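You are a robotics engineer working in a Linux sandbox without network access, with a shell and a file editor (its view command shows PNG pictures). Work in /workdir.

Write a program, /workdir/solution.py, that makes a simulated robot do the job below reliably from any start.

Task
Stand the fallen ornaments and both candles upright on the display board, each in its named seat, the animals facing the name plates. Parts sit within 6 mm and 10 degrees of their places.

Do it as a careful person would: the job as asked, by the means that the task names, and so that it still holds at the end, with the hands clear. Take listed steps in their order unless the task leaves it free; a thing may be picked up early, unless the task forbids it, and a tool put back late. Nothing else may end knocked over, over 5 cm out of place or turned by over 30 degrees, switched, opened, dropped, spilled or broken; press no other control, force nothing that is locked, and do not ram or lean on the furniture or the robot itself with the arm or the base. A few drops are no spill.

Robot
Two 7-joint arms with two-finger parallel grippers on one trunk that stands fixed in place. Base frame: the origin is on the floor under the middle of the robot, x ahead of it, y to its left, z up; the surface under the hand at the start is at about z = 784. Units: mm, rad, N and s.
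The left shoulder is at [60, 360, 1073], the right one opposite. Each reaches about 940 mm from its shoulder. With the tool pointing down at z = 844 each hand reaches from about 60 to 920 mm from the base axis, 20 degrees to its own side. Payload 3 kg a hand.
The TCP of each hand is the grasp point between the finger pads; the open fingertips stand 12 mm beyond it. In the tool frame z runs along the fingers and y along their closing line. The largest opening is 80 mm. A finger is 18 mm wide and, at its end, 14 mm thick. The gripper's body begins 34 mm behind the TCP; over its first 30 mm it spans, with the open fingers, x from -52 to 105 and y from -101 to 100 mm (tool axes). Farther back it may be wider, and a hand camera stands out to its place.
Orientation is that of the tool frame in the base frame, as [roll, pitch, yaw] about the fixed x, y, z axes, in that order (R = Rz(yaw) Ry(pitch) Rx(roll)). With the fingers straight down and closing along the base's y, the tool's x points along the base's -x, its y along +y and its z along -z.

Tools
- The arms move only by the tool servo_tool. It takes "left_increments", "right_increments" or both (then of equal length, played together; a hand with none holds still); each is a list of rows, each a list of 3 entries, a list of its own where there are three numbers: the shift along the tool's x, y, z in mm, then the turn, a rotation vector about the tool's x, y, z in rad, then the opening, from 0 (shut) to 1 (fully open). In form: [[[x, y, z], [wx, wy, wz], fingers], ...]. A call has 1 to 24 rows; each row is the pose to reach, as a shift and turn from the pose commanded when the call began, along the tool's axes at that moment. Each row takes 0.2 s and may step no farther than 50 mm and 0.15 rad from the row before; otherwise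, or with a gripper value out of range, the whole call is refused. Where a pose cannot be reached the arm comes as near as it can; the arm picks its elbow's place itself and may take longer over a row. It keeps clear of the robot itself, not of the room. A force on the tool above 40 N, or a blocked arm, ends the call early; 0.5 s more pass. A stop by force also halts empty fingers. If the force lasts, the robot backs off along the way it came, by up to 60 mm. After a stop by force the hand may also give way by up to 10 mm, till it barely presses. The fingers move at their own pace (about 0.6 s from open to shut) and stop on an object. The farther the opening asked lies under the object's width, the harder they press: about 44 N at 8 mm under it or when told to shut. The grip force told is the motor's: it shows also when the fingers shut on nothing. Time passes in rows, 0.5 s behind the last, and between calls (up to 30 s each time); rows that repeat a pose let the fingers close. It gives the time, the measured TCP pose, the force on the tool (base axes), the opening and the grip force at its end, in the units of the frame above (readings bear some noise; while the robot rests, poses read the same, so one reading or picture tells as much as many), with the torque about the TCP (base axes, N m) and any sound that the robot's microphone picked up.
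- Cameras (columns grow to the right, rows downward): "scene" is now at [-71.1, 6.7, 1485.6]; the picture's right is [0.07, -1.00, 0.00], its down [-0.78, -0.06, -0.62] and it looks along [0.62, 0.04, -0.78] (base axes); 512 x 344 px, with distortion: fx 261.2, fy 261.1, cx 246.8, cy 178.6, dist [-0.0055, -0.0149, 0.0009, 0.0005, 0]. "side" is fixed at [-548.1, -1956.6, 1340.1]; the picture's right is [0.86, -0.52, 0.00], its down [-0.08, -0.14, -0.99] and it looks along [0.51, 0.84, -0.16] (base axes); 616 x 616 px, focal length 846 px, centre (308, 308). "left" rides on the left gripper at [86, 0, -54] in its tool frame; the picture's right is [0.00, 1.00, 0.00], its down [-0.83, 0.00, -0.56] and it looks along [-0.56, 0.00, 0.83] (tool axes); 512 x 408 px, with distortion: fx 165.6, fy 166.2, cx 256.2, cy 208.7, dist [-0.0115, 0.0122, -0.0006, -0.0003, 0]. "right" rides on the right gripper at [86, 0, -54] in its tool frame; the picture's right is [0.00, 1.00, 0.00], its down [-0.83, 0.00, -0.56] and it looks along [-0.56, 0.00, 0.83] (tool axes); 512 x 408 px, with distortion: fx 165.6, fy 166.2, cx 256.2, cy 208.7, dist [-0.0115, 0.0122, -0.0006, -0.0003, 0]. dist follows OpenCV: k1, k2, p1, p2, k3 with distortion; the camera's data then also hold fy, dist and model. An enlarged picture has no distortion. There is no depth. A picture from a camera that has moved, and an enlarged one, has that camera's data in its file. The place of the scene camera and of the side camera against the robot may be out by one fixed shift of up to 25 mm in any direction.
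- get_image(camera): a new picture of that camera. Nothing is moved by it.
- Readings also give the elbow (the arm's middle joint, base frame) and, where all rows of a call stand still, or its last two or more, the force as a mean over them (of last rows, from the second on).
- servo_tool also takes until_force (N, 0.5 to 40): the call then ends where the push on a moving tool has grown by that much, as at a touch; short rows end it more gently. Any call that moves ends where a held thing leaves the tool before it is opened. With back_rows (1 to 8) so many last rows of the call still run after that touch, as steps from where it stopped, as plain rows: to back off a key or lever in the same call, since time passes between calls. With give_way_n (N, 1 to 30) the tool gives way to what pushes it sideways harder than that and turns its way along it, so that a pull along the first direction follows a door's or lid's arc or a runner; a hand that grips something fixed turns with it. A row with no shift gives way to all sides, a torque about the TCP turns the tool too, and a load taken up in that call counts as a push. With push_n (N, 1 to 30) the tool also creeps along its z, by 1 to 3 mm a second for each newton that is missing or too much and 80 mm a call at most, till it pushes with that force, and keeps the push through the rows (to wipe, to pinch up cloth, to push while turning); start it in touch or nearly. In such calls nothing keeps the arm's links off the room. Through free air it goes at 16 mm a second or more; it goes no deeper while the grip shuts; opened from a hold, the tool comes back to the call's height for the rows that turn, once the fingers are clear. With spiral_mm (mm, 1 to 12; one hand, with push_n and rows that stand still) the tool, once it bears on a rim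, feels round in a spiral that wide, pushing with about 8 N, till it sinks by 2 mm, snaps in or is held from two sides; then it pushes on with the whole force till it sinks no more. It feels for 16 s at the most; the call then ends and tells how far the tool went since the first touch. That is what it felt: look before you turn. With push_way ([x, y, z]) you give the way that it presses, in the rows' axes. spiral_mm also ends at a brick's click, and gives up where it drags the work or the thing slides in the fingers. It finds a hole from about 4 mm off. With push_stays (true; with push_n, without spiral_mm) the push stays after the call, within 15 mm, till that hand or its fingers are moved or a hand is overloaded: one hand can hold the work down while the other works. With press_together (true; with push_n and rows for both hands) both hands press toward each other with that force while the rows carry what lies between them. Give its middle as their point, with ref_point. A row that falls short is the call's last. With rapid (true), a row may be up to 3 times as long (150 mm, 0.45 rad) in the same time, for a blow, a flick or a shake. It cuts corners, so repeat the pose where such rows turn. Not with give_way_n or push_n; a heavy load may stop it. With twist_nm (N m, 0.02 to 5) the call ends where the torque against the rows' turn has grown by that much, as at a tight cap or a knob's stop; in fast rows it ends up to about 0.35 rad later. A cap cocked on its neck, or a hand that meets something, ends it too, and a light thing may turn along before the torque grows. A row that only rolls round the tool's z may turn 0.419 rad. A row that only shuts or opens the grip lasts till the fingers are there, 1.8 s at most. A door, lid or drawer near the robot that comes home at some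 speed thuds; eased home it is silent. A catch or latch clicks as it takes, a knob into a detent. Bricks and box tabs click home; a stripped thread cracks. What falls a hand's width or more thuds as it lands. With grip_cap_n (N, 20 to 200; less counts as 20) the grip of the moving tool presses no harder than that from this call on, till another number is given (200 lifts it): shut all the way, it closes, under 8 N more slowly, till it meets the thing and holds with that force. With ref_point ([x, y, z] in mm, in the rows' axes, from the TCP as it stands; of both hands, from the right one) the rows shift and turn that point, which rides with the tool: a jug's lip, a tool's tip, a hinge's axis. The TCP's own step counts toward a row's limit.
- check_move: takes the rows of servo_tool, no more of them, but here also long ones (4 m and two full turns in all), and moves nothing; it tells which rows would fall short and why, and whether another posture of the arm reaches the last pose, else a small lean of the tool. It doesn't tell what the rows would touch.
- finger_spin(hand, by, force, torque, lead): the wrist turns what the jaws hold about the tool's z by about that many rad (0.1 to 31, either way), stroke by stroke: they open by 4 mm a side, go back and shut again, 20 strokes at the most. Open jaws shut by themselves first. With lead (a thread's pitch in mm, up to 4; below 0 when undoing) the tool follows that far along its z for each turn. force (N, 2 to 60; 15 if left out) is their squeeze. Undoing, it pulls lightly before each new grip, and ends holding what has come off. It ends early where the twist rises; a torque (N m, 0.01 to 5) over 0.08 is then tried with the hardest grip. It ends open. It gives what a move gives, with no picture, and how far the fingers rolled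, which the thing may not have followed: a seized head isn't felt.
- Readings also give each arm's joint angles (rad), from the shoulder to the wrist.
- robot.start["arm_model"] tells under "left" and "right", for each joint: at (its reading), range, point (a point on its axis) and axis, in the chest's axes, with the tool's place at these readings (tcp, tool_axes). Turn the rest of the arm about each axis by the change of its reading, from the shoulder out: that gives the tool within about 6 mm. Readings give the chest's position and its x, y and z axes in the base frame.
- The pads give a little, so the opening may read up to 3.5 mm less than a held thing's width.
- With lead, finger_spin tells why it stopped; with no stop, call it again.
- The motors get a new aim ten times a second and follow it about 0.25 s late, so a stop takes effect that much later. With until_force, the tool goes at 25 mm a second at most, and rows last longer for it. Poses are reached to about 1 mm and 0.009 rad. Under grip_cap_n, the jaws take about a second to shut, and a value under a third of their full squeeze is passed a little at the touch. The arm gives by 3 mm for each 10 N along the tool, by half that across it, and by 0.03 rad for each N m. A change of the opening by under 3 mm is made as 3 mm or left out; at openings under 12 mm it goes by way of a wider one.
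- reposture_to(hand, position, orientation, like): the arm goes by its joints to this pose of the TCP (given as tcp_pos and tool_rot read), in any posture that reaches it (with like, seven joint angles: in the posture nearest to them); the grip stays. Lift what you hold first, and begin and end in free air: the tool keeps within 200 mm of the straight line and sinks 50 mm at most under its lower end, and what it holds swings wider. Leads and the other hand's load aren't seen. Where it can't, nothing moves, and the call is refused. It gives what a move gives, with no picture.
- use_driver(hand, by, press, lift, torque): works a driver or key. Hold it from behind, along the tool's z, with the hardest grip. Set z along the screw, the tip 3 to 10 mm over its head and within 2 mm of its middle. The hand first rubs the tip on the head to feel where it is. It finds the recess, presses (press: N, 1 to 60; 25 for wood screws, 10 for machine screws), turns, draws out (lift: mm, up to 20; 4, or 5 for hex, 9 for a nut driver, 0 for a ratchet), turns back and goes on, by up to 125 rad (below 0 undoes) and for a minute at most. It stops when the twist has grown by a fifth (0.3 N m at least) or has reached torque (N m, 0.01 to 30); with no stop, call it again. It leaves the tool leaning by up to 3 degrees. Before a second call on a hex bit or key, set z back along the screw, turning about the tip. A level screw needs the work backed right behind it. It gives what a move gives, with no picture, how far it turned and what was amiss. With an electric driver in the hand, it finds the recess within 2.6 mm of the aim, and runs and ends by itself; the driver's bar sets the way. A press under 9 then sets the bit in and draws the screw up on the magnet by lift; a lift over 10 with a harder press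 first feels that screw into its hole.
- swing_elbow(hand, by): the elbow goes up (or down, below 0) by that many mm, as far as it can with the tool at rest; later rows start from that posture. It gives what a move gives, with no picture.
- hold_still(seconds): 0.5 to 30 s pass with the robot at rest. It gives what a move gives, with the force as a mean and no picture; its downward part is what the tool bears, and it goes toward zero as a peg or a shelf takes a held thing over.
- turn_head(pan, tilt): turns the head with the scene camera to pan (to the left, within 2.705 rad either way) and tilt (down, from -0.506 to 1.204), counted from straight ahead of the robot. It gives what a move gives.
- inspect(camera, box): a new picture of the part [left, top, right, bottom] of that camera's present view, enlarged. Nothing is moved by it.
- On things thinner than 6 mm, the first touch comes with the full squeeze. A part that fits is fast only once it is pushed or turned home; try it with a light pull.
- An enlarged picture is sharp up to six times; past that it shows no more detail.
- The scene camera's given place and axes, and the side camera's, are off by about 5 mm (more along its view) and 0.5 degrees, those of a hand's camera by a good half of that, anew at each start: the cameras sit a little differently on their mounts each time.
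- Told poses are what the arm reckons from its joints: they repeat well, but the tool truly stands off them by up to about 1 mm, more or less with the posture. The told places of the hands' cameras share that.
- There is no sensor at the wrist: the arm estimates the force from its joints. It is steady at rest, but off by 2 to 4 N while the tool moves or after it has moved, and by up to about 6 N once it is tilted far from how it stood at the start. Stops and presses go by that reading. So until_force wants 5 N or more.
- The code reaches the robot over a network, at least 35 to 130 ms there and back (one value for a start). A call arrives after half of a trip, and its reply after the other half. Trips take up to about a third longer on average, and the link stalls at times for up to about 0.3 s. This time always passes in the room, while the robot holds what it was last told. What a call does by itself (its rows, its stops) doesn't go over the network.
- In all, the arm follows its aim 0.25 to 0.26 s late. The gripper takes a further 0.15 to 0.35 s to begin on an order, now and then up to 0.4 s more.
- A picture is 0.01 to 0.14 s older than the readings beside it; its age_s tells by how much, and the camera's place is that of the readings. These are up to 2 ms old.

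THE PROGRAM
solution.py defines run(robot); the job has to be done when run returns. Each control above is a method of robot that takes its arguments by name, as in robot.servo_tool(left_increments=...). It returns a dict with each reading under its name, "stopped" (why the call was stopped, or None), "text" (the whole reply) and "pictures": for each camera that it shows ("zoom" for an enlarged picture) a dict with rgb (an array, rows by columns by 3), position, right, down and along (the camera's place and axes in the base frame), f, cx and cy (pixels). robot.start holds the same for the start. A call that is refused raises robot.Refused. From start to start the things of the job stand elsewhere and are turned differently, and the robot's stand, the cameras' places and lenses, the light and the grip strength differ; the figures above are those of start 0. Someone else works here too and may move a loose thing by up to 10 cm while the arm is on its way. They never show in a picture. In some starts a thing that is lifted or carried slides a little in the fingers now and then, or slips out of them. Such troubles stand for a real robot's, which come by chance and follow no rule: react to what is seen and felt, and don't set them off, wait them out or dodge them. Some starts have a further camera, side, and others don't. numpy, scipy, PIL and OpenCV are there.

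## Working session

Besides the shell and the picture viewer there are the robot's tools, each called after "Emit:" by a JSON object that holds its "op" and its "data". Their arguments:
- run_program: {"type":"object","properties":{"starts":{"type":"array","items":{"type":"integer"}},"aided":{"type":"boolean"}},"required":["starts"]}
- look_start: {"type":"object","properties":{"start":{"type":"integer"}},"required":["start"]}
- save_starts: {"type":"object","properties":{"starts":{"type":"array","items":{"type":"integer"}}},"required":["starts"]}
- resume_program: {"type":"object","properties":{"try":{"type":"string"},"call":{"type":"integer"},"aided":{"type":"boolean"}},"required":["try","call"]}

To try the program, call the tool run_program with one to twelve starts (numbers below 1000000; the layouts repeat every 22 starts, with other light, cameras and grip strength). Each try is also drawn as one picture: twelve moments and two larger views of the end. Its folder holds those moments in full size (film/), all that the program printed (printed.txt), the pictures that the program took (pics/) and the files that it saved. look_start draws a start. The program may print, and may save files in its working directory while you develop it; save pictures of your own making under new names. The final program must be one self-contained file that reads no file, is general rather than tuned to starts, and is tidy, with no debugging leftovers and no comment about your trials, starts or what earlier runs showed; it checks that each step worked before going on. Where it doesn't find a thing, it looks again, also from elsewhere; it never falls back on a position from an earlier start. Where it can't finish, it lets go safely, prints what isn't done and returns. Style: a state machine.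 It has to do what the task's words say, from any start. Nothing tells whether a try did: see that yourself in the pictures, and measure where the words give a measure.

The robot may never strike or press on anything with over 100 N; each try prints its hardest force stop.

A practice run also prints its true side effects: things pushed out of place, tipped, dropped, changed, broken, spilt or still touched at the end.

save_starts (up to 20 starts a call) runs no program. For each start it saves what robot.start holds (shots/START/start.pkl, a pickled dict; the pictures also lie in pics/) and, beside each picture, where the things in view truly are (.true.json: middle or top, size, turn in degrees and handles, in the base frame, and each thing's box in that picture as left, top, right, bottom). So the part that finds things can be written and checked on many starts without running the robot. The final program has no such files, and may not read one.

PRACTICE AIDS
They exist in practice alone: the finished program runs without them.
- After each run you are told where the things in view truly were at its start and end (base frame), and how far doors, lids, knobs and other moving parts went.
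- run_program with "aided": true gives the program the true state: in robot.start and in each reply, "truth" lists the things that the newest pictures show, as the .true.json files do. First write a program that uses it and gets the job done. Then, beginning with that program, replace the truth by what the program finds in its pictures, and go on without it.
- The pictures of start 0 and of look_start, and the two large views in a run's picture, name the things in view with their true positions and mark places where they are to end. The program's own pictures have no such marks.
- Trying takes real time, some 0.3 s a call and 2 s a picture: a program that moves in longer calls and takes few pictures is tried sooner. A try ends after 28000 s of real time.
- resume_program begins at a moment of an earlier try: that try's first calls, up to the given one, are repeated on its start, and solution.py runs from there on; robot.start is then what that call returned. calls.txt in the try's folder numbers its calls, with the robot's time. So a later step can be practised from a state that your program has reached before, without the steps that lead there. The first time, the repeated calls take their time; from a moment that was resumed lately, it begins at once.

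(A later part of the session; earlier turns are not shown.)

```bash
cd /workdir && cat src/60_cell.py src/62_reach.py; time tools/run.sh dev/wall.py one
```

```text
# ------------------------------------------------------- what the robot knows

class Thing:
    """One thing of the job. Its pose is None while it is held or has not been found."""

    def __init__(self, name):
        self.name, self.shape = name, SHAPES[name]
        self.pose = self.picked_at = self.seat = self.last_seen = None
        self.picks, self.setbacks, self.failed_grips, self.misses = collections.Counter(), 0, [], []
        self.made_way = False

    @property
    def balls(self):
        return move_balls(self.pose, self.shape.balls)

    @property
    def centre(self):
        return apply(self.pose, self.shape.centre)


class Cell:
    """The robot with its latest readings, and the places of everything round it."""

    def __init__(self, robot):
        self.robot, self.readings = robot, dict(robot.start)
        self.hands = {name: Hand(self, name) for name in HANDS}
        self.cameras = {name: Camera(self, name) for name in HANDS + ("scene",)}
        self.things = [Thing(name) for name in ORDER]
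        self.freshener = None
        self.board = self.room = None

    def call(self, control, **arguments):
        try:
            reply = getattr(self.robot, control)(**arguments)
        except self.robot.Refused as refusal:
            raise Refusal(f"{control} was refused: {refusal}") from None
        self.readings.update(reply)
        return reply

    def park_hands(self):
        """Takes both hands out of the way, first the one that came last."""
        for hand in sorted(self.hands.values(), key=lambda hand: -hand.travelled):
            hand.park()

    def on_board(self, points):
        return (np.abs(apply(inverse(self.board), points)[..., :2]) < BOARD_HALF).all(-1)

    def in_board(self, points):
        return self.on_board(points) & (points[:, 2] < self.board[2, 3] + 1)

    def sunk(self, shape, frame):
        """How deep a thing at this pose would be in the table or in the board's wood."""
        places, radii = apply(inverse(self.board) @ frame, shape.spheres[:, :3]), shape.spheres[:, 3]
        depths = np.minimum(radii - places[:, 2], (BOARD_HALF - np.abs(places[:, :2])).min(1))
        for seat in SEATS:
            beside = (np.abs(places - seat.centre)[:, :2] - seat.half).max(1) + radii
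            depths = np.minimum(depths, np.maximum(beside, radii - places[:, 2] - POCKET_DEPTH))
        return max(depths.max(), TABLE_HEIGHT - shape.lowest(frame))

    def on_table(self, point):
        place = apply(inverse(self.room), point)[:2]
        return any((place > low).all() and (place < high).all() for low, high in TABLE_TOP)

    def has_room(self, thing, frame):
        """Whether the thing can be at this pose, which it cannot within another one, the wall or the pillar."""
        walls, centre = Boxes([(self.room, *box) for box in FURNITURE[1:3]]), apply(frame, thing.shape.centre)
        return walls.distance(apply(frame, thing.shape.spheres[:, :3])).min() > -20 and all(
            np.linalg.norm(centre - other.centre) > 28 for other in self.placed(thing))

    def ground(self, point):
        """About the height of what a thing at this place lies on."""
        return self.board[2, 3] - (2 if self.on_board(point) else BOARD_THICKNESS - 2)

    def placed(self, without=None):
        return [thing for thing in self.things if thing.pose is not None and thing is not without]

    def free_seats(self, thing):
        taken = [other.seat for other in self.things if other is not thing]
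        return [seat for seat in SEATS if seat.name == thing.name and seat not in taken]

    def room_wanted(self, things, height=30, radius=35):
        """Balls where these things lie, and one at this height over each of their free seats."""
        over_seats = np.array([(*(seat.centre + Z * height), radius) for thing in things for seat in self.free_seats(thing)])
        return np.vstack([NOTHING, move_balls(self.board, over_seats.reshape(-1, 4)), *(thing.balls for thing in things)])

    def screens(self, without=None):
        """The balls of everything that stands on the table."""
        freshener = [] if self.freshener is None else [move_balls(self.freshener, FRESHENER)]
        return [thing.balls for thing in self.placed(without)] + freshener

    def obstacles(self, hand=None, without=None, parked=False, more=()):
        """The room and the placed things, and for a given hand the other arm, as it stands or parked."""
        boxes = [(self.room, *box) for box in FURNITURE] + [(self.board, *BOARD_BOX), (np.eye(4), *ROBOT_STAND), *more]
        balls = [one + (0, 0, 0, 2) for one in self.screens(without)]
        if self.freshener is None:
            boxes.append((self.room, *BEHIND_BOARD))
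        if hand:
            other_boxes, other_balls = hand.other.solid(hand.other.home if parked else None)
            boxes, balls = boxes + other_boxes, balls + other_balls
        return Obstacles(boxes, balls)


# ------------------------------------------------------------------ reaching

class Reach:
    """A hand's way to a goal: through free air to the entry, and straight on from there.

    The planners add what it is for: the thing's place at the goal, the grasp on it and its purpose,
    the seat, or the other hand's reach to take the thing over.
    """

    def __init__(self, hand, way, joints, cost, number):
        self.hand, self.entry, self.goal = hand, way[0], way[-1]
        self.joints, self.cost, self.number = joints, cost, number
        self.place = self.grasp = self.purpose = self.seat = self.takes = None

    def enter(self):
        self.hand.travel(self.joints[0], self.entry)


def crowding(gaps, least, ample):
    """What it costs to pass this close to something; under the least gap it cannot be done."""
    return np.where(gaps < least, np.inf, 2 * (np.maximum(0, ample - gaps) / (ample - least)) ** 2)


def reaches(hand, ways, costs, obstacles, limit=192, load=NOTHING):
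    """Yields those of the ways (n, k, 4, 4) that the arm can follow, roughly the cheapest first."""
    order, waiting = np.argsort(costs)[:min(limit, np.isfinite(costs).sum())], []
    while len(order):
        batch, order = order[:24], order[24:]
        joints, effort = hand.arm.postures(ways[batch, -1])
        tools, links = hand.arm.outline(joints.reshape(-1, 7))
        effort += crowding(np.minimum(obstacles.ball_gap(links), hand.arm.load_gap(tools, links, load)), 10, 45).reshape(effort.shape)
        effort += costs[batch, None] + 0.06 * np.abs(joints - hand.joints).sum(2)
        effort += 3 * (np.abs(joints[:, :, None] - hand.shunned).max(3) < 0.4).sum(2)
        for number, postures, efforts in zip(batch, joints, effort):
            waiting += [(efforts[k], number, postures[k]) for k in np.argsort(efforts)[:min(3, np.isfinite(efforts).sum())]]
        waiting.sort(key=lambda one: one[0])
        while waiting and (not len(order) or waiting[0][0] < costs[order[0]] + 1):
            cost, number, posture = waiting.pop(0)
            path = hand.arm.follow(posture, ways[number])
            if path is None:
                continue
            tools, links = hand.arm.outline(path)
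            own = ball_gaps(move_balls(tools, np.vstack([Gripper.at(OPENING).points, WRIST_BALLS])), hand.arm.column)
            if min(obstacles.ball_gap(links).min(), hand.arm.load_gap(tools, links, load).min()) > 8 and own.min() > 20:
                waiting = [one for one in waiting if one[1] != number]
                yield Reach(hand, ways[number], path, cost, number)


def viewpoints(hand, target, attitudes, distances):
    """Tool poses from which the hand's camera looks at the target; an attitude is (yaw, lean)."""
    mount = hand.cell.cameras[hand.name].mount
    tools = [hanging((0, 0, 0), yaw, lean) for yaw, lean in attitudes]
    return np.array([shifted(tool, target - apply(tool @ mount, Z * distance)) for distance in distances for tool in tools])


def plan_view(hand, points, distance, obstacles, screens, toll, leans):
    """A reach for a clear view of the points. The toll gives the costs of the ways (n, 3) from them to the eye."""
    target = points.mean(0)
    tools = viewpoints(hand, target, itertools.product(range(0, 360, 20), leans), (distance, distance + 60, distance + 130))
    eyes = apply(tools, hand.cell.cameras[hand.name].mount[:3, 3])
    costs = crowding(obstacles.hand_gap(tools, hand.width), 20, 45) + np.linalg.norm(eyes - target, axis=1) / 120
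    costs += toll(unit(eyes - target)) + [6 * screens.hide(eye, points).mean() for eye in eyes]
    return next(reaches(hand, tools[:, None], costs, obstacles), None)


def plan_look(hand, points, distance, earlier=(), subject=None):
    """A reach for a view from above, and from another side than the earlier eyes had."""
    def toll(ways):
        apart = np.arccos(np.clip(ways @ unit(np.reshape(earlier, (-1, 3)) - points.mean(0)).T, -1, 1)) / DEG
        return np.maximum(0, 0.7 - ways[:, 2]) * 4 + np.maximum(0, 50 - apart).sum(1) / 12

    cell = hand.cell
    leaves = [move_balls(subject.pose, subject.shape.foliage)] if subject else []
    screens = Obstacles([(np.eye(4), *ROBOT_STAND)], [hand.arm.column, *cell.screens(subject), *leaves])
    return plan_view(hand, points, distance, cell.obstacles(hand, parked=True), screens, toll, (0, 20, -20, 40))


def plan_watch(holder, goal):
    """A reach for the other hand to watch from the side while the holder sets its load down and draws back."""
    cell, shape, tools = holder.cell, holder.load.shape, np.array([shifted(goal, Z * 16), goal, backed(goal, 35), backed(goal, 70)])
    path, room = holder.arm.follow(holder.joints, tools), cell.obstacles(holder.other)
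    if path is None:
        return None
    solids = [holder.solid(joints, holder.grasp.opening) for joints in path]
    swaying = holder.arm.outline(path)[1].reshape(-1, 4) + (0, 0, 0, 18)
    obstacles = Obstacles(room.boxes.boxes + [box for boxes, _ in solids for box in boxes],
                          [room.balls, swaying] + [one for _, balls in solids for one in balls[1:]])
    frame = tools[0] @ inverse(holder.grasp.tool)
    screens = Obstacles(solids[0][0], holder.solid(path[0], gripper=False)[1] + cell.screens() + [move_balls(frame, shape.foliage)])
    return plan_view(holder.other, shape.landmarks(frame), 200, obstacles, screens,
                     lambda ways: 5 * (1 - np.abs(ways @ goal[:3, 1])), (0, 15, 30, 42))
[839.79 335.42 785.4 ] [516.87  65.59 802.34]
[0.87 0.5  0.03] [892.   222.   810.17]
# 1.3511600494384766
319 0
-7.8 inf False 50 z [ 0.68  0.39 -0.62] y [ 0.5  -0.87  0.  ] [887. 219. 814.] [np.True_, np.False_]
-12.4 inf False 50 z [ 0.58  0.33 -0.74] y [ 0.5  -0.87  0.  ] [888. 220. 815.] [np.True_, np.False_]
-12.4 inf False 50 z [ 0.58  0.33 -0.74] y [-0.5   0.87 -0.  ] [888. 220. 815.] [np.True_, np.False_]
-18.9 inf False 50 z [ 0.46  0.26 -0.85] y [-0.5   0.87 -0.  ] [889. 220. 816.] [np.True_, np.False_]
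-18.9 inf False 50 z [ 0.46  0.26 -0.85] y [ 0.5  -0.87  0.  ] [889. 220. 816.] [np.True_, np.False_]
-19.5 inf False 50 z [ 0.46  0.26 -0.85] y [-0.5   0.87 -0.  ] [890. 221. 813.] [np.True_, np.False_]
-19.5 inf False 50 z [ 0.46  0.26 -0.85] y [ 0.5  -0.87  0.  ] [890. 221. 813.] [np.True_, np.False_]
-22.0 inf True 68 z [ 0.03  0.02 -1.  ] y [-0.    1.    0.02] [892. 222. 810.] [np.False_, np.False_]
-22.0 inf True 68 z [ 0.03  0.02 -1.  ] y [-0.    1.    0.02] [892. 222. 813.] [np.False_, np.False_]
-22.0 inf True 68 z [ 0.03  0.02 -1.  ] y [-0.    1.    0.02] [892. 222. 817.] [np.False_, np.False_]
-23.6 inf False 50 z [ 0.46  0.26 -0.85] y [-0.5   0.87 -0.  ] [897. 225. 816.] [np.True_, np.False_]
-24.0 inf False 50 z [ 0.32  0.19 -0.93] y [-0.5   0.87 -0.  ] [890. 221. 816.] [np.True_, np.False_]
real	0m3.607s
user	0m2.578s
sys	0m0.272s
```

```bash
cd /workdir && cat > dev/wallmap.py <<'E'
exec(open('/workdir/dev/wall.py').read().split("if __name__")[0])
def quick(c,t):
    return 'c' if plan_pick(c,t,CLEAR) else '#'
def free(c,t):
    o=Obstacles([(c.room,*b) for b in FURNITURE[1:3]],[move_balls(c.freshener,FRESHENER)-(0,0,0,8)])
    return o.ball_gap(t.balls[None])[0]>0
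if __name__=='__main__' and sys.argv[1]=='map':
    c=wall_cell(); t=c.things[int(sys.argv[2])]; rests=[int(a) for a in sys.argv[3].split(',')]
    print(t.name,'rows x, columns y 0..360, per cell yaws 0..300')
    t0=time.time(); n=bad=0
    for rest in rests:
      for x in (895,870,845,820,770):
        row=[]
        for y in (0,100,180,230,270,330,390):
            s=''
            for yaw in range(0,360,60):
                lay(c,t,x,y,yaw,rest)
                s+=quick(c,t) if free(c,t) else '.'
            row.append(s); n+=6-s.count('.'); bad+=s.count('#')
        print(rest,x,' '.join(row),flush=True)
    print('bad',bad,'of',n,round(time.time()-t0))
E
(tools/run.sh dev/wallmap.py map 5 1 > /tmp/m5.txt 2>&1 &) ; timeout 560 tools/run.sh dev/wallmap.py map 3 1 > /tmp/m3.txt 2>&1; cat /tmp/m5.txt /tmp/m3.txt
```

```text
candle rows x, columns y 0..360, per cell yaws 0..300
1 895 #..#.. c..c.. c..c.. #..#.. #..#.. ...... #..#..
1 870 cccccc cccccc cccccc ##c### ..#..# ...... .#....
1 845 cccccc cccccc cccccc ccc#cc ...... ...... ......
1 820 cccccc cccccc cccccc cccccc .#..#. ...... ......
spray rows x, columns y 0..360, per cell yaws 0..300
1 895 #..#.. #..#.. #..#.. #..#.. #..#.. ...... ......
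1 870 #cc#cc #cc#cc ##c##c #####c ..#..# ...... .#..#.
1 845 #cc#cc #cc#cc #cc#cc ##c##c ..#.## ...... ......
1 820 #ccccc cccccc cccccc c#cc#c .#..#. ...... ..#..#
1 770 cccccc cccccc cccccc c#cccc c#cccc #..#.. ..#..#
bad 53 of 127 113
```

```bash
cd /workdir && cat /tmp/m5.txt; cat dev/resume.py dev/record.py dev/trace.py dev/drop.py tools/build.sh; sed -n 140,330p src/40_hand.py; tail -5 runs/049_start333/calls.txt | cut -c1-200
```

```text
candle rows x, columns y 0..360, per cell yaws 0..300
1 895 #..#.. c..c.. c..c.. #..#.. #..#.. ...... #..#..
1 870 cccccc cccccc cccccc ##c### ..#..# ...... .#....
1 845 cccccc cccccc cccccc ccc#cc ...... ...... ......
1 820 cccccc cccccc cccccc cccccc .#..#. ...... ......
1 770 cccccc cccccc cccccc cccccc cccccc #..#.. ######
bad 27 of 127 149

# ---- development: rebuild the job from a recorded view
import glob
class Proxy:
    def __init__(s,robot,n): s.r=robot; s.start=pickle.load(open(f'/workdir/shots/{n}/start.pkl','rb'))
    def __getattr__(s,k): return getattr(s.r,k)
def restore(robot,run,view,load=None):
    d=pickle.load(open(f'/workdir/runs/{run}/rec.pkl','rb')); r=d['views'][view]
    j=Job(Proxy(robot,int(run.split('start')[1]))); c=j.cell; c.readings.update(robot.start); j.aligned=True
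    c.board,c.freshener=r['board'],r['freshener']; c.room=d.get('room',d['board'])
    for n,k in c.cameras.items(): k.error,k.cast=d['errors'][n],d['casts'][n]
    for t,(_,p),s in zip(c.things,r['things'],r['seats']): t.pose=p; t.seat=None if s is None else SEATS[s]
    for n,h in c.hands.items():
        h.fingers=min(1,h.width/80); tool,w,_,name,lp=r['hands'][n]
        if name and load is not False:
            h.load=j.thing=next(t for t in c.things if t.name==name and t.pose is None); h.grasp=Grasp(inverse(lp)@tool,w+2); h.fingers=0.; h.load.picked_at=lp; j.purposes=('seat',)
    return j
def go(j,state):
    while state:
        try: state=state()
        except Trouble as e:
            print(f"{state.__name__}: {e}"); j.troubles+=1
            if j.thing: j.thing.setbacks+=1
            state=j.recover if j.troubles<6 else j.finish

import pickle,time
np.set_printoptions(precision=2,suppress=True,linewidth=200)
def six(T): return np.r_[T[:3,3],Rotation.from_matrix(T[:3,:3]).as_euler('xyz',degrees=True)]
REC=[]; TAG=['']; LOG=open('log.txt','w')
def log(*a): print(*a,file=LOG,flush=True)
_vi=View.__init__
def _vinit(s,camera,picture,boxes,balls):
    _vi(s,camera,picture,boxes,balls); c=camera.cell; s.number=len(REC)
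    REC.append(dict(picture={**{k:picture[k] for k in('position','right','down','along','f','cx','cy')},'jpg':cv2.imencode('.jpg',picture['rgb'],[cv2.IMWRITE_JPEG_QUALITY,97,cv2.IMWRITE_JPEG_SAMPLING_FACTOR,cv2.IMWRITE_JPEG_SAMPLING_FACTOR_444])[1]},cam=camera.name,boxes=boxes,balls=balls,tag=TAG[0],
      truth=c.readings.get('truth'),error=camera.error.copy(),cast=camera.cast.copy(),board=c.board,time=c.readings['time_s'],
      things=[(t.name,t.pose) for t in c.things],seats=[t.seat and SEATS.index(t.seat) for t in c.things],freshener=c.freshener,hands={n:(h.tool,h.width,h.joints,h.load and h.load.name,h.load and h.load_pose) for n,h in c.hands.items()}))
View.__init__=_vinit
def dump(c):
    pickle.dump(dict(views=REC,board=c.room,errors={n:k.error for n,k in c.cameras.items()},casts={n:k.cast for n,k in c.cameras.items()},
       start={k:v for k,v in c.robot.start.items() if k!='pictures'}),open('rec.pkl','wb'))

# ---- development tracing
NAMES={'spray':'spray','candle':'gold candle','pot':'flower pot'}
def truth_of(c,name,near):
    T=[x for x in c.readings.get('truth') or () if NAMES.get(name,name) in x['name']]
    return min(T,key=lambda x:np.linalg.norm(x['centre']-near)) if T else None
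def vs_truth(c,name,frame):
    if frame is None: return None
    ce=apply(frame,SHAPES[name].centre); x=truth_of(c,name,ce)
    return x and f"err{(ce-x['centre']).round(1)} tilt {math.degrees(math.acos(min(1,frame[2,2]))):.0f}/{x['tilt']} yaw {math.degrees(math.atan2(frame[1,0],frame[0,0])):.0f}/{x['yaw']}"
CALLS=[0]; T0=time.time()
_call=Cell.call
def _c(s,control,**a):
    CALLS[0]+=1; r=_call(s,control,**a)
    if r['stopped']: 
        h=a.get('hand') or ('left' if 'left_increments' in a else 'right')
        log('      stop',CALLS[0],control,h,r['stopped'][:70],np.array(r[h+'_tcp_pos']),np.array(r[h+'_contact_force']))
    snd=[l for l in r['text'].split('\n') if 'sound' in l.lower() or 'heard' in l.lower()]
    if snd: log('      SOUND',CALLS[0],snd)
    return r
Cell.call=_c
def wrap_state(name):
    f=getattr(Job,name)
    @functools.wraps(f)
    def g(s):
        TAG[0]=name+' '+(s.thing.name if s.thing else ''); t=time.process_time()
        log(f"{name} {s.thing.name if s.thing else ''} call {CALLS[0]} view {len(REC)} t {s.cell.readings['time_s']:.0f} real {time.time()-T0:.0f}")
        try: r=f(s)
        except Trouble as e: log('   TROUBLE',e); raise
        if name in('choose','route') and s.reach and r.__name__ in('pick','place','pass_on'):
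            q=s.reach; g_=q.grasp or (q.takes and q.takes.grasp)
            log('   plan',s.thing.name,q.hand.name,q.purpose or r.__name__,f'cost {q.cost:.1f}',six(q.goal).round(),g_ and f'at {g_.tool[:3,3].round()} lean {g_.lean:.0f} w {g_.width:.0f}')
        if name=='survey':
            log('   '+'; '.join(f"{t.name} {'SEAT' if t.seat else None if t.pose is None else t.centre.round()}" for t in s.cell.things))
        if name=='verify' and STOP_AFTER and s.thing.name==STOP_AFTER: return None
        return r
    setattr(Job,name,g)
for n in 'align survey choose pick shift lift route pass_on place verify abandon recover finish'.split(): wrap_state(n)
_locate=locate
def locate(cell,thing,views):
    old=thing.pose; _locate(cell,thing,views)
    log('   locate',thing.name,[v.number for v in views],np.array([agreement(thing.shape,thing.pose,v,cell.screens(thing)) for v in views]),'moved',np.array(difference(old,thing.pose,thing.shape.centre)),vs_truth(cell,thing.name,thing.pose))
_ml=measure_load
def measure_load(hand,*h):
    old=hand.load_pose; t=time.process_time(); v=_ml(hand,*h); d=inverse(hand.tool)@hand.load_pose@inverse(old)@hand.tool
    log('   load',hand.load.name,[x.number for x in v],np.array([agreement(hand.load.shape,hand.load_pose,x,hand.cell.screens()) for x in v]),'moved',six(d).round(1),vs_truth(hand.cell,hand.load.name,hand.load_pose),f'w {hand.width} {time.process_time()-t:.1f}s')
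    for x in v: REC[x.number]['fitted']=(hand.load.name,hand.load_pose)
    return v
_grip=grip
def grip(hand,thing,grasp,frame):
    log('   grip off',six(inverse(frame@grasp.tool)@hand.tool).round(1),'force',hand.reading('contact_force'))
    _grip(hand,thing,grasp,frame); log('   grip',hand.width,round(grasp.width,1),hand.reading('gripper_force'),hand.reading('contact_force'))
_lower=lower
def lower(hand,goal):
    r=_lower(hand,goal); log('   lower',round(r,1),six(inverse(goal)@hand.tool).round(1),hand.reading('contact_force')); return r
_cal=calibrate
def calibrate(board,views,bp,cp,screens=()):
    b,m=_cal(board,views,bp,cp,screens)
    if len(views)>1 or (bp is SLIDING_PLAY and m<.55): log('   board',[v.number for v in views],six(inverse(board)@b),round(m,2))
    return b,m
_an=anchored
def anchored(camera,view,shape,frame):
    e=view.told; v=_an(camera,view,shape,frame); REC[v.number]['anchor']=v.told@inverse(e); return v
_si=sits_in
def sits_in(cell,seat,frame):
    r=_si(cell,seat,frame); log('   sits',r,six(inverse(nearest(seat.poses(cell.board),frame))@frame).round(1),vs_truth(cell,seat.name,frame)); return r
_pw=plan_watch
def plan_watch(holder,goal):
    t=time.process_time(); r=_pw(holder,goal)
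    log('   watch',r and (round(r.cost,1),(apply(r.goal,holder.cell.cameras[r.hand.name].mount[:3,3])-goal[:3,3]).round()),f'{time.process_time()-t:.1f}s'); return r
_hop=Hand.hop
def hop(s,a,b,tool=None):
    try: r=_hop(s,a,b,tool)
    except Trouble as e:
        if not getattr(e,'told',0):
            e.told=1; o=s.cell.obstacles(s); g=lambda q:s.gap(np.array([q]),o,s.width,s.load_balls())[0].round()
            log('      HOPFAIL',s.name,a,b,s.joints,g(a),g(b),g(s.joints),'other',s.other.joints)
        raise
    if not r: log('      hop astray',s.name,b,s.joints)
    return r
Hand.hop=hop
_bs=board_stays
def board_stays(cell,view):
    b=cell.board; r=_bs(cell,view)
    if not r: log('   BOARD MOVED',six(inverse(b)@cell.board))
    return r
_ws=watch_seat
def watch_seat(cell,thing,view):
    had=thing.seat; _ws(cell,thing,view)
    if had and not thing.seat: log('   WATCHSEAT',thing.name,view.number,vs_truth(cell,thing.name,thing.pose))
STOP_AFTER=None
def run(robot):
    j=Job(robot)
    try: j.run()
    finally: dump(j.cell); log('end',CALLS[0],len(REC),j.cell.readings['time_s'],time.time()-T0,time.process_time())

# ---- experiment: let things fall at chosen moments
import os
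START=int(os.getcwd().split('start')[-1].split('_')[0])
DROPS=list(PLAN.get(START,()))
def maybe_drop(hand,moment):
    if hand.load and (hand.load.name,moment) in DROPS:
        DROPS.remove((hand.load.name,moment)); log('   DROP',hand.load.name,moment,six(hand.load_pose).round())
        hand.open(80); hand.cell.call('hold_still',seconds=1.5); hand.shut(); hand.check({'stopped':None})
_tr=Hand.travel
def travel(s,goal,tool=None):
    state=TAG[0].split()[0]
    if s.load and (s.load.name,'mid '+state) in DROPS:
        s.withdraw(); way=[s.joints]+s.find_way(goal,s.cell.obstacles(s)); k=(len(way)-1)//2
        for a,b in zip(way[:k],way[1:k+1]): s.hop(a,b)
        s.hop(way[k],(way[k]+way[k+1])/2); maybe_drop(s,'mid '+state)
    _tr(s,goal,tool); maybe_drop(s,state)
Hand.travel=travel
#!/bin/bash
# usage: tools/build.sh [dev files] : solution.py from the modules and optional dev files
cat /workdir/src/*.py "$@" > /workdir/solution.py; python3 -m py_compile /workdir/solution.py && wc -l /workdir/solution.py
        astray = np.linalg.norm(places - np.linspace(places[0], places[-1], 11), axis=1).max()
        if astray < 100 and places[:, 2].min() > places[[0, -1], 2].min() - 30 and np.abs(b - a)[:6].max() < LONGEST_HOP:
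            try:
                self.check(self.cell.call("reposture_to", hand=self.name, position=target[:3, 3].tolist(),
                                          orientation=euler(target[:3, :3]), like=b.tolist()))
                if departs(self.tool, target, 8, 5):
                    raise Trouble(f"the {self.name} hand did not arrive")
                return np.abs(self.joints - b).max() < 0.3
            except Refusal:
                if np.abs(b - a).max() < 0.3:
                    self.line(target)
                    return np.abs(self.joints - b).max() < 0.3
        return self.hop(a, (a + b) / 2) and self.hop((a + b) / 2, b, tool)

    def travel(self, goal, tool=None):
        """Goes through free air to a posture. If that fails, the goal is shunned and the way on is barred."""
        self.withdraw()
        self.travelled, self.cell.cameras[self.name].anchor = self.cell.readings["time_s"], None
        target, way = self.arm.outline(goal[None])[0][0] if tool is None else tool, []
        try:
            for _ in range(4):
                way = [self.joints] + self.find_way(goal, self.cell.obstacles(self))
                while len(way) > 1 and self.hop(way[0], way[1], tool if len(way) == 2 else None):
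                    way.pop(0)
                if len(way) == 1 or not departs(self.tool, target, 8, 5):
                    self.barred.clear()
                    return
            raise Trouble(f"the {self.name} arm does not keep to its way")
        except Trouble:
            self.shunned = np.vstack([self.shunned, goal])
            if not way:
                self.barred.clear()
            elif np.abs(way[1] - self.joints).max() > 0.2:
                self.barred.append(self.joints + 0.12 * (way[1] - self.joints) / np.abs(way[1] - self.joints).max())
            raise

    def park(self):
        """Takes the hand to the first of its homes that the things on the table leave room for."""
        self.home = self.homes[np.minimum(self.gap(self.homes, self.cell.obstacles(), self.width), 5).argmax()]
        if np.abs(self.joints - self.home).max() > 0.15:
            try:
                self.travel(self.home)
            except Blocked:
                self.other.step_aside()
                self.travel(self.home)

    def step_aside(self):
        """Makes room for the other hand by a straight move away from it. A load stays over the table."""
        obstacles, load, tool = self.cell.obstacles(self), self.load_balls(), self.tool
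        least = min(FREE_GAP, self.gap(self.joints[None], obstacles, self.width, load)[0]) - 1
        apart = (tool - self.other.tool)[:3, 3]
        ways = unit([way for way in itertools.product((-1, 0, 1), (-1, 0, 1), (0, 0.5)) if any(way)])
        gains = ways @ unit(apart) - 0.5 * ways[:, 2]
        for way in ways[np.argsort(-gains)[:(gains > 0).sum()]] if np.linalg.norm(apart) < 450 else ():
            tools = np.array([shifted(tool, way * distance) for distance in range(10, 91, 10)])
            path = self.arm.follow(self.joints, tools)
            over_table = load is None or self.cell.on_table(tools[-1, :3, 3] + 100 * way)
            if over_table and path is not None and self.gap(path, obstacles, self.width, load).min() > least:
                self.line(tools[-1], 10, PULL_N)
                return

    def check(self, reply):
        if self.load and "left the tool" in (reply["stopped"] or ""):
            self.shut()
        if self.lost_load:
            raise Trouble(f"the {self.load.name} slipped out of the {self.name} hand")
        if reply["stopped"]:
            raise Trouble(reply["stopped"])

    def line(self, target, step=25.0, touch=None):
        """Moves straight to the target. With touch (N) it ends at a touch, and then returns True."""
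        options = {"until_force": touch} if touch else {}
        for _ in range(4):
            change = inverse(self.tool) @ target
            shift, spin = change[:3, 3], rotvec(change[:3, :3])
            count = max(1, math.ceil(max(np.linalg.norm(shift) / step, np.linalg.norm(spin) / 0.1)))
            rows = [[(shift * k / count).tolist(), (spin * k / count).tolist(), self.fingers]
                    for k in range(1, min(count, 24) + 1)]
            reply = self.cell.call("servo_tool", **{self.name + "_increments": rows}, **options)
            if touch and "as much as was asked" in (reply["stopped"] or ""):
                self.check({"stopped": None})
                return True
            self.check(reply)
            if not departs(self.tool, target, 3, 2):
                break
        if departs(self.tool, target, 6, 3):
            raise Trouble(f"the {self.name} hand fell short")
        return False

    def feel(self, target, step=4.0):
        """Moves toward the target until a touch that recurs at once. Returns how far it is from the target."""
        for attempt in range(5):
            before = self.tool
            if not self.line(target, step, TOUCH_N) or (attempt and difference(before, self.tool)[0] < 2):
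                break
        return difference(self.tool, target)[0]

    def withdraw(self):
        """Leaves a tight place by the straight ways that have the most room. A load first rises above the board."""
        obstacles, load = self.cell.obstacles(self), self.load_balls()
        for _ in range(5):
            low = self.load and self.load.shape.lowest(self.load_pose) < self.cell.board[2, 3] + 4
            if not low and self.gap(self.joints[None], obstacles, self.width, load)[0] > FREE_GAP:
                return
            tool, options = self.tool, []
            back, inward = -tool[:3, 2], unit((self.arm.shoulder - tool[:3, 3]) * (1, 0.3, 0))
            ways = [Z, Z + 0.4 * inward, Z + inward]
            if load is None or back[2] > 0.3:
                ways += [back, back + Z, 3 * back + Z, back + inward]
            for way, toll in zip(unit(ways), (0, 0.1, 0.2, 0.05, 0.1, 0.1, 0.2)):
                tools = np.array([shifted(tool, way * distance) for distance in (3, 8, 15, 22, 30, 40, 50)[:5 if low else 7]])
                path = self.arm.follow(self.joints, tools)
                if path is not None:
                    options.append((np.exp(-self.gap(path, obstacles, self.width, load) / 8).sum() + toll, tools[-1]))
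            if not options:
                return
            self.line((options[0] if low else min(options, key=lambda one: one[0]))[1], 6, PULL_N)

    def settle(self, target):
        """Moves straight to the target and takes out the error that remains."""
        for _ in range(3):
            if departs(self.tool, target, 0.35, 0.25):
                self.line(target)

    def open(self, opening):
        self.fingers = float(np.clip(opening / OPENING, 0, 1))
        for _ in range(3):
            if abs(self.width - self.fingers * OPENING) > 2:
                self.cell.call("servo_tool", **{self.name + "_increments": [[[0, 0, 0], [0, 0, 0], self.fingers]]})

    def shut(self):
        self.fingers = 0.0
        for _ in range(3):
            self.cell.call("servo_tool", grip_cap_n=GRIP_N, **{self.name + "_increments": [[[0, 0, 0], [0, 0, 0], 0.0]]})
            if self.reading("gripper_force") > FIRM_N:
                break
        return self.width
1039 1638.0 s reposture_to
1040 1638.1 s inspect
1041 1641.5 s reposture_to
1042 1643.5 s reposture_to
1043 1645.6 s reposture_to
```

```bash
cd /workdir && grep -n "class Gripper" -A62 src/*.py | cut -d- -f3- | cut -c1-170; grep -n "def hanging" -A8 src/*.py | cut -d- -f3-; grep -n "class Obstacles" -A45 src/*.py | cut -d- -f3-
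```

```text
src/30_arm.py:11:class Gripper:
    """The hand's outline in its tool frame, for one opening."""

    known = {}

    def __init__(self, opening):
        half, same = opening / 2, np.eye(4)
        fingers = [(side, low, high) for side in (same, pose(turn(Z, 180))) for low, high in (
            ((-9, half, -7), (9, half + 14, FINGERTIP)),
            ((-10, half + 3, -15), (10, half + 20, -7)),
            ((-10.5, half + 3, -34), (10.5, half + 26.5, -15)))]
        body = [(same, (-20, -101, -46), (20, 101, -34)),
                (same, (-25, -102, -114), (25, 102, -46)),
                (same, (-53, -16, -84), (-25, 16, -41)),
                (pose(turn(Y, -34), (90.5, 0, -64.5)), (-12.5, -16, -16), (12.5, 16, 16)),
                (pose(turn(Y, -21), (52, 0, -82)), (-30, -7, -7), (30, 7, 7))]
        self.in_view = Boxes(fingers + [(same, (-20, -101, -46), (11, 101, -35.5))])
        self.boxes = Boxes(fingers + body)
        self.points = np.pad(self.boxes.edge_points(26), ((0, 0), (0, 1)))
        self.fine_points = np.pad(self.boxes.edge_points(6), ((0, 0), (0, 1)))

    @classmethod
    def at(cls, opening):
        opening = round(float(np.clip(opening, 0, OPENING)))
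        if opening not in cls.known:
            cls.known[opening] = cls(opening)
        return cls.known[opening]


class Obstacles:
    """Boxes and balls that a hand, its arm and its load have to keep clear of."""

    def __init__(self, boxes, balls):
        self.boxes = Boxes(boxes)
        self.balls = np.vstack([*balls, NOTHING])

    def near(self, balls, reach=60):
        centres, radii = balls[..., :3].reshape(-1, 3), balls[..., 3:].reshape(-1, 1)
        low, high = (centres - radii).min(0) - reach, (centres + radii).max(0) + reach
        inside = ((self.balls[:, :3] + self.balls[:, 3:] > low) & (self.balls[:, :3] - self.balls[:, 3:] < high)).all(1)
        inside[-1] = True
        return self.balls[inside]

    def hide(self, eye, points):
        return screened(eye, points, self.balls) | self.boxes.cut(eye, points, 0)

    def ball_gap(self, balls):
        """Clearance of each set of balls (n, k, 4)."""
        to_boxes = (self.boxes.distance(balls[..., :3]) - balls[..., 3]).min(1)
        return np.minimum(to_boxes, ball_gaps(balls, self.near(balls)))

    def hand_gap(self, tools, opening):
        """Clearance of the gripper and its wrist at each tool pose (n, 4, 4)."""
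        gripper = Gripper.at(opening)
        points = move_balls(tools, gripper.points)
        near = self.near(points)
        to_balls = (gripper.boxes.distance(apply(inverse(tools), near[:, :3])) - near[:, 3]).min(1)
        to_boxes = self.boxes.distance(points[..., :3]).min(1)
        return np.minimum(np.minimum(to_balls, to_boxes), self.ball_gap(move_balls(tools, WRIST_BALLS)))


class Arm:
    """Kinematics and rough outline of one arm, from the robot's arm model."""
src/10_geometry.py:122:def hanging(position, yaw=0, lean=0):
    """The tool pointing down, turned about the vertical and leant toward its camera."""
    return pose(turn(Z, yaw) @ turn(Y, 180 - lean), position)


class Boxes:
    """Oriented boxes, each given as (frame, lower corner, upper corner)."""

    def __init__(self, boxes):
src/30_arm.py:40:class Obstacles:
    """Boxes and balls that a hand, its arm and its load have to keep clear of."""

    def __init__(self, boxes, balls):
        self.boxes = Boxes(boxes)
        self.balls = np.vstack([*balls, NOTHING])

    def near(self, balls, reach=60):
        centres, radii = balls[..., :3].reshape(-1, 3), balls[..., 3:].reshape(-1, 1)
        low, high = (centres - radii).min(0) - reach, (centres + radii).max(0) + reach
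        inside = ((self.balls[:, :3] + self.balls[:, 3:] > low) & (self.balls[:, :3] - self.balls[:, 3:] < high)).all(1)
        inside[-1] = True
        return self.balls[inside]

    def hide(self, eye, points):
        return screened(eye, points, self.balls) | self.boxes.cut(eye, points, 0)

    def ball_gap(self, balls):
        """Clearance of each set of balls (n, k, 4)."""
        to_boxes = (self.boxes.distance(balls[..., :3]) - balls[..., 3]).min(1)
        return np.minimum(to_boxes, ball_gaps(balls, self.near(balls)))

    def hand_gap(self, tools, opening):
        """Clearance of the gripper and its wrist at each tool pose (n, 4, 4)."""
        gripper = Gripper.at(opening)
        points = move_balls(tools, gripper.points)
        near = self.near(points)
        to_balls = (gripper.boxes.distance(apply(inverse(tools), near[:, :3])) - near[:, 3]).min(1)
        to_boxes = self.boxes.distance(points[..., :3]).min(1)
        return np.minimum(np.minimum(to_balls, to_boxes), self.ball_gap(move_balls(tools, WRIST_BALLS)))


class Arm:
    """Kinematics and rough outline of one arm, from the robot's arm model."""

    REST = np.array([0, -0.3, 0, 2.2, 0, 1.2, -0.4])
    STIFFNESS = np.array([0.05, 0.1, 0.6, 0, 0.15, 0, 0.02])
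    ELBOW_STRETCHED = 0.64

    def __init__(self, model, chest):
        self.at = np.array(model["at"])
        self.low, self.high = np.array(model["range"]).T
        self.low[3] = self.ELBOW_STRETCHED
        self.points = apply(chest, model["point"])
        self.axes = unit(model["axis"]) @ chest[:3, :3].T
        self.tool = chest @ pose(Rotation.from_matrix(np.array(model["tool_axes"]).T).as_matrix(), model["tcp"])
```

```bash
cd /workdir && grep -h "lower" runs/048_start31[2-5]/log.txt | head -12; cat src/64_survey.py src/66_search.py | head -230
```

```text
   lower 0.9 [ 0.6  0.  -0.7 -0.2 -0.  -0. ] [-0.3, -0.3, -3.3]
   lower 0.6 [ 0.3  0.1 -0.5  0.3  0.2 -0.1] [1.6, 2.1, 2.6]
   lower -1.7 [-1.7  0.2 -0.   0.  -0.3 -0. ] [0.5, -0.4, -1.3]
   lower 0.5 [ 0.1 -0.2 -0.6 -0.3  0.1  0.1] [0.7, -0.6, -1.7]
   lower -0.1 [ 0.5  0.1  0.  -0.  -0.1  0.2] [-0.3, -1.0, -0.3]
   lower 0.2 [ 0.2  0.6 -0.   0.1 -0.1  0.2] [-1.4, 1.0, 2.3]
   lower 0.1 [-0.7  0.3 -0.2  0.4  0.2  0. ] [-2.1, 0.0, 0.3]
   lower -0.1 [-0.7  0.5 -0.1  0.2  0.1 -0. ] [-1.2, -1.3, 1.9]
   lower 0.6 [-0.3  0.1 -0.6 -0.1 -0.1 -0.1] [-1.2, -0.7, 5.5]
   lower -1.3 [-1.4  0.1 -0.2 -0.1  0.3 -0.1] [-1.3, -2.2, 0.3]
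   lower 0.9 [ 0.1 -0.4 -1.   0.  -0.1  0.4] [-0.8, 0.1, -1.4]
   lower 0.0 [-0.4 -0.2 -0.3  0.2  0.4 -0.1] [-2.0, 1.7, -0.8]


# ---------------------------------------------------- looking round the table

BOARD_PLAY = (30, 30, 3, 0.0002, 0.0002, 0.05)
NEARBY_PLAY = (2, 2, 0.5, 0.0002, 0.0002, 0.003)
SLIDING_PLAY = (8, 8, 0.01, 0.00001, 0.00001, 0.02)
FIXED = (0.01,) * 3 + (0.00001,) * 3


def spot_board(cell):
    """Finds the board roughly with the head's camera. If that fails, the head turns and the hands draw back."""
    scene, (pan, tilt) = cell.cameras["scene"], cell.readings["head pan, tilt"]
    for draw_back in (False, True):
        for hand in cell.hands.values() if draw_back else ():
            hand.line(shifted(hand.tool, (min(0, 300 - hand.tool[0, 3]), 0, max(0, 1080 - hand.tool[2, 3]))), touch=TOUCH_N)
        for aside in (0, 0.35, -0.35):
            if abs(cell.readings["head pan, tilt"][0] - pan - aside) > 0.05:
                cell.call("turn_head", pan=pan + aside, tilt=tilt)
                scene.adopt(cell.call("get_image", camera="scene")["pictures"]["scene"])
            near = pose(None, (550, 0, TABLE_HEIGHT + BOARD_THICKNESS))
            board, score = match_board(scene.look(), near, 300, range(-24, 25, 3), 5)
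            if score > 0.6:
                return board
    raise Trouble("the display board is not to be seen")


def board_balls(board, ys, radius):
    return move_balls(board, np.array([(0, y, 0, radius) for y in ys], float))


def measure_cast(view, board):
    """The camera's colour cast, from the bare table in front of the board."""
    points = apply(board, [(x, y, -BOARD_THICKNESS) for x in range(-150, -80, 10) for y in range(-330, 331, 15)])
    points = points[view.sees(points)]
    if len(points) > 15:
        view.camera.cast[1:] = np.clip(np.median(view.sample(view.tones, points[None])[0], 0) - TABLE_TONE, -0.12, 0.12)[1:]


def board_views(hand):
    """Pictures of the board from several sides, taken with the hand's camera."""
    cell, views = hand.cell, []
    side = math.copysign(110, hand.arm.shoulder[1])
    for yaw, lean in ((0, 0), (0, 25), (80, 0), (170, -15), (-80, 0)):
        attitudes = [(yaw + more, lean) for more in (0, 15, -15)]
        tools = np.vstack([viewpoints(hand, apply(cell.board, (x, side, 0)), attitudes, (230, 270, 320)) for x in (-10, -70)])
        obstacles = cell.obstacles(hand)
        costs = crowding(obstacles.hand_gap(tools, hand.width), 25, 45) + np.arange(len(tools)) / 10
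        reach = next(reaches(hand, tools[:, None], costs, obstacles), None)
        if reach:
            reach.enter()
            views.append(cell.cameras[hand.name].look(board_balls(cell.board, (side - 130, side + 130), 100)))
            if len(views) == 1:
                board, score = match_board(views[0], cell.board, 60, range(-4, 5), 3)
                cell.board = cell.room = board if score > 0.5 else cell.board
                measure_cast(views[0], cell.board)
    return views


def close_views(camera, board):
    return [camera.look(board_balls(board, (y,), 100)) for y in (-220, 0, 220)]


def align_cameras(cell):
    """Finds the board exactly, and by it the errors in the mounts of all three cameras."""
    scene = cell.cameras["scene"]
    cell.board = cell.room = spot_board(cell)
    views = []
    for hand in cell.hands.values():
        hand.other.park()
        views += board_views(hand)
        hand.park()
    cell.board, met = calibrate(cell.board, views, BOARD_PLAY, (4, 4, 4, 0.007, 0.007, 0.007), cell.screens())
    cell.room = cell.board
    if met < 0.6:
        raise Trouble("the hands' cameras do not make out the board")
    whole = scene.look(board_balls(cell.board, (-300, 300), 130))
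    seen, _ = match_board(whole, cell.board, 70, range(-3, 4), 3)
    scene.error = inverse(scene.mount) @ shifted(scene.frame, (cell.board - seen)[:3, 3])
    calibrate(cell.board, close_views(scene, cell.board), FIXED, (15, 15, 15, 0.009, 0.009, 0.009), cell.screens())
    measure_cast(whole, cell.board)


def board_stays(cell, view):
    """Checks in a wide picture of the head's that the board lies where it did. If not, it is found again."""
    def moved(board):
        return np.linalg.norm(apply(board @ inverse(cell.board), seen) - seen, axis=1).max() > 2.5

    screens = cell.screens() + [move_balls(hand.tool, hand.load_balls()) for hand in cell.hands.values() if hand.load]
    edges = board_edges(cell.board, view.eye)[0]
    seen = edges[view.sees(edges, screens)]
    board, met = calibrate(cell.board, [view], SLIDING_PLAY, FIXED, screens)
    if len(seen) < 0.15 * len(edges) or (met > 0.5 and not moved(board)):
        return True
    matched = match_board(view, cell.board, 110, range(-20, 21, 2), 4, screens)[0]
    views = close_views(view.camera, matched)
    guesses = [cell.board, board, calibrate(matched, views, SLIDING_PLAY, FIXED, screens)[0]]
    fits = [calibrate(guess, views, SLIDING_PLAY, FIXED, screens) for guess in guesses]
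    board, met = max(fits, key=lambda one: one[1] - 0.1 * moved(one[0]))
    if met < 0.6 or not moved(board):
        return True
    for thing in cell.placed():
        if cell.on_board(thing.pose[:3, 3]):
            thing.pose = board @ inverse(cell.board) @ thing.pose
    for camera in cell.cameras.values():
        camera.anchor = None
    cell.board = board
    return False


MOST_SETBACKS = 12
SEARCH_ORDER = ("pot", "tiger", "spray", "candle", "lion", "panda", "rhino")


def zoom_on(camera, shape, frame):
    """An enlarged picture of a thing."""
    pot_alone = shape.leafy and camera.hand
    view = camera.look([(*apply(frame, Z * 40), 100) if pot_alone else (*apply(frame, shape.centre), shape.radius + 35)])
    return anchored(camera, view, shape, frame)


def anchored(camera, view, shape, frame):
    """The view set true by the board's edges. A hand's camera keeps that correction until its arm travels on."""
    cell, correction = camera.cell, camera.anchor
    if correction is None and cell.on_board(frame[:3, 3]):
        board, met = calibrate(cell.board, [view], NEARBY_PLAY, FIXED, cell.screens() + [move_balls(frame, shape.balls)])
        correction = cell.board @ inverse(board) if met > 0.6 else None
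        camera.anchor = correction if camera.hand else None
    if correction is not None:
        view.told = correction @ view.told
    return view


def overview(cell):
    corners = [(x, y, 30, 150) for x in (-220, 300) for y in (-330, 330)] + [(345, 0, 150, 80)]
    return cell.cameras["scene"].look(move_balls(cell.room, np.array(corners, float)))


def spot_freshener(cell, view):
    """Finds the air freshener, a tall pale can behind the board that the hands must keep clear of."""
    probes = [((0, 27 * side, z), (0, 49 * side, z), 0.1) for side in (1, -1) for z in range(15, 200, 20)]
    probes += [((-12, y, z), (-out, y, 0), 0.08) for y in (-12, 0, 12) for z, out in ((6, 20), (14, 28))]
    probes += [((26, y, 208), (56, y, 212), 0.17) for y in (-12, 0, 12)]
    inner, outer, weights = (np.array(column, float) for column in zip(*probes))
    places = apply(cell.room, [(x, y, -BOARD_THICKNESS) for x in range(100, 386, 5) for y in range(-330, 351, 5)])
    ahead = unit((places - view.eye) * (1, 1, 0))
    axes = np.stack([ahead, np.cross(Z, ahead), np.broadcast_to(Z, ahead.shape)], 1)
    inner, outer, paleness = places[:, None] + inner @ axes, places[:, None] + outer @ axes, view.tones @ np.float32((1, -2, 3))
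    scores = (np.clip(view.sample(paleness, inner) - view.sample(paleness, outer), -0.4, 0.4) * view.inside(outer)) @ weights
    for thing in cell.placed():
        scores[cdist(places, apply(thing.pose, thing.shape.spheres[:, :3])).min(1) < 35] = 0
    best = (scores > scores.max() - 0.08) & (np.linalg.norm(places - places[scores.argmax()], axis=1) < 40)
    if scores.max() > 0.8:
        cell.freshener = pose(cell.room[:3, :3], places[best].mean(0))


def sightings(cell, thing, view):
    """Places on the table where the picture has the thing's colour and no other thing is known."""
    shape, places = thing.shape, []
    others = np.vstack([NOTHING] + [move_balls(other.pose, other.shape.balls[other.shape.balls[:, 3] < 17])
                                    for other in cell.placed(thing)])
    height = cell.board[2, 3] + (80 if shape.leafy else 5)
    for ray in spots(view, shape):
        place = view.eye + ray * (height - view.eye[2]) / min(ray[2], -0.05)
        if cell.on_table(place + shape.leafy * 60 * unit(cell.room[:3, 3] - place)) and view.sees(place[None], [others])[0]:
            places.append(place)
    return places


def identify(cell, thing, view, place):
    """How the thing would best lie about this place to explain the picture: (agreement, pose)."""
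    shape, screens, found = thing.shape, cell.screens(thing), [(0.0, None)]
    place = next((seen for seen in sightings(cell, thing, view) if np.linalg.norm(seen - place) < shape.radius + 10), place)
    for rests, doubt in ((shape.rests, 0.0), (shape.leans, 0.08)):
        if not rests or max(score for score, _ in found) > GOOD:
            break
        for guess in resting_guesses(view, shape, rests, place, cell.ground(place), screens):
            guess = shifted(guess, Z * (cell.ground(apply(guess, shape.centre)) - cell.ground(place)))
            for reaches in (NEAR_SEARCH, WIDE_SEARCH):
                frame = fit_resting(shape, guess, [view], screens, reaches)
                match, frame = best_foliage(shape, frame, view) if shape.leafy else (1, frame)
                if cell.has_room(thing, frame):
                    found.append((agreement(shape, frame, view, screens) - doubt - 0.3 * (1 - match), frame))
    return max(found, key=lambda one: one[0])


def search(cell, thing, view):
    """Looks for the thing in a wide picture, and more closely wherever that has its colour and has not misled twice."""
    found = [(SURE, None)]
    places = [place for place in sightings(cell, thing, view) if sum(np.linalg.norm(place - miss) < 70 for miss in thing.misses) < 2]
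    for place in places[:5]:
        close = view.camera.look([(*place, 230 if thing.shape.leafy else thing.shape.radius + 45)])
        found.append(identify(cell, thing, close, place))
        if found[-1][0] > GOOD:
            break
    thing.pose = max(found, key=lambda one: one[0])[1]


def confirm(cell, thing, view):
    """Checks that the thing is still where it was. If it has been moved, its pose is renewed or dropped."""
    shape, screens = thing.shape, cell.screens(thing)
    for closely in (False, True):
        view = zoom_on(view.camera, shape, thing.pose) if closely else view
        frame = fit_resting(shape, thing.pose, [view], screens)
        score = agreement(shape, frame, view, screens)
        if score > SURE and not departs(frame, thing.pose, 9, 12, shape.centre):
            return
    in_sight = view.sees(shape.outline(thing.pose, view.eye)[0], [*screens, move_balls(thing.pose, shape.foliage)]).mean()
    if in_sight > 0.45 or (shape.leafy and foliage_match(shape, thing.pose, view) < 0.15):
        thing.pose, thing.seat = frame if score > GOOD else None, None


def watch_seat(cell, thing, view):
    """Compares a seated thing's outline with the last overview. If that has changed, its seat has to be checked anew."""
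    screens = cell.screens(thing)
    if thing.seat and thing.last_seen:
        before, earlier_screens = thing.last_seen
        points, normals, _ = visible_outline(thing.shape, thing.pose, view, screens + earlier_screens)
        if len(points) > 20:
            band = points[:, None] + normals[:, None] * np.linspace(-6, 3, 7)[:, None]
            old, new = (unit((np.diff(one.sample(one.tones, band), axis=1) * (1, 2.5, 2)).ravel()) for one in (before, view))
            thing.seat = thing.seat if old @ new > 0.82 else None
    thing.last_seen = thing.seat and (view, screens)


def sweep(cell, missing):
    """Looks for things that the head does not see from above each part of the table."""
    for x, y in itertools.product((-170, 60, 260), (-240, 0, 240)):
        hand = cell.hands["left" if y > 0 else "right"]
        if any(thing.pose is None for thing in missing):
```

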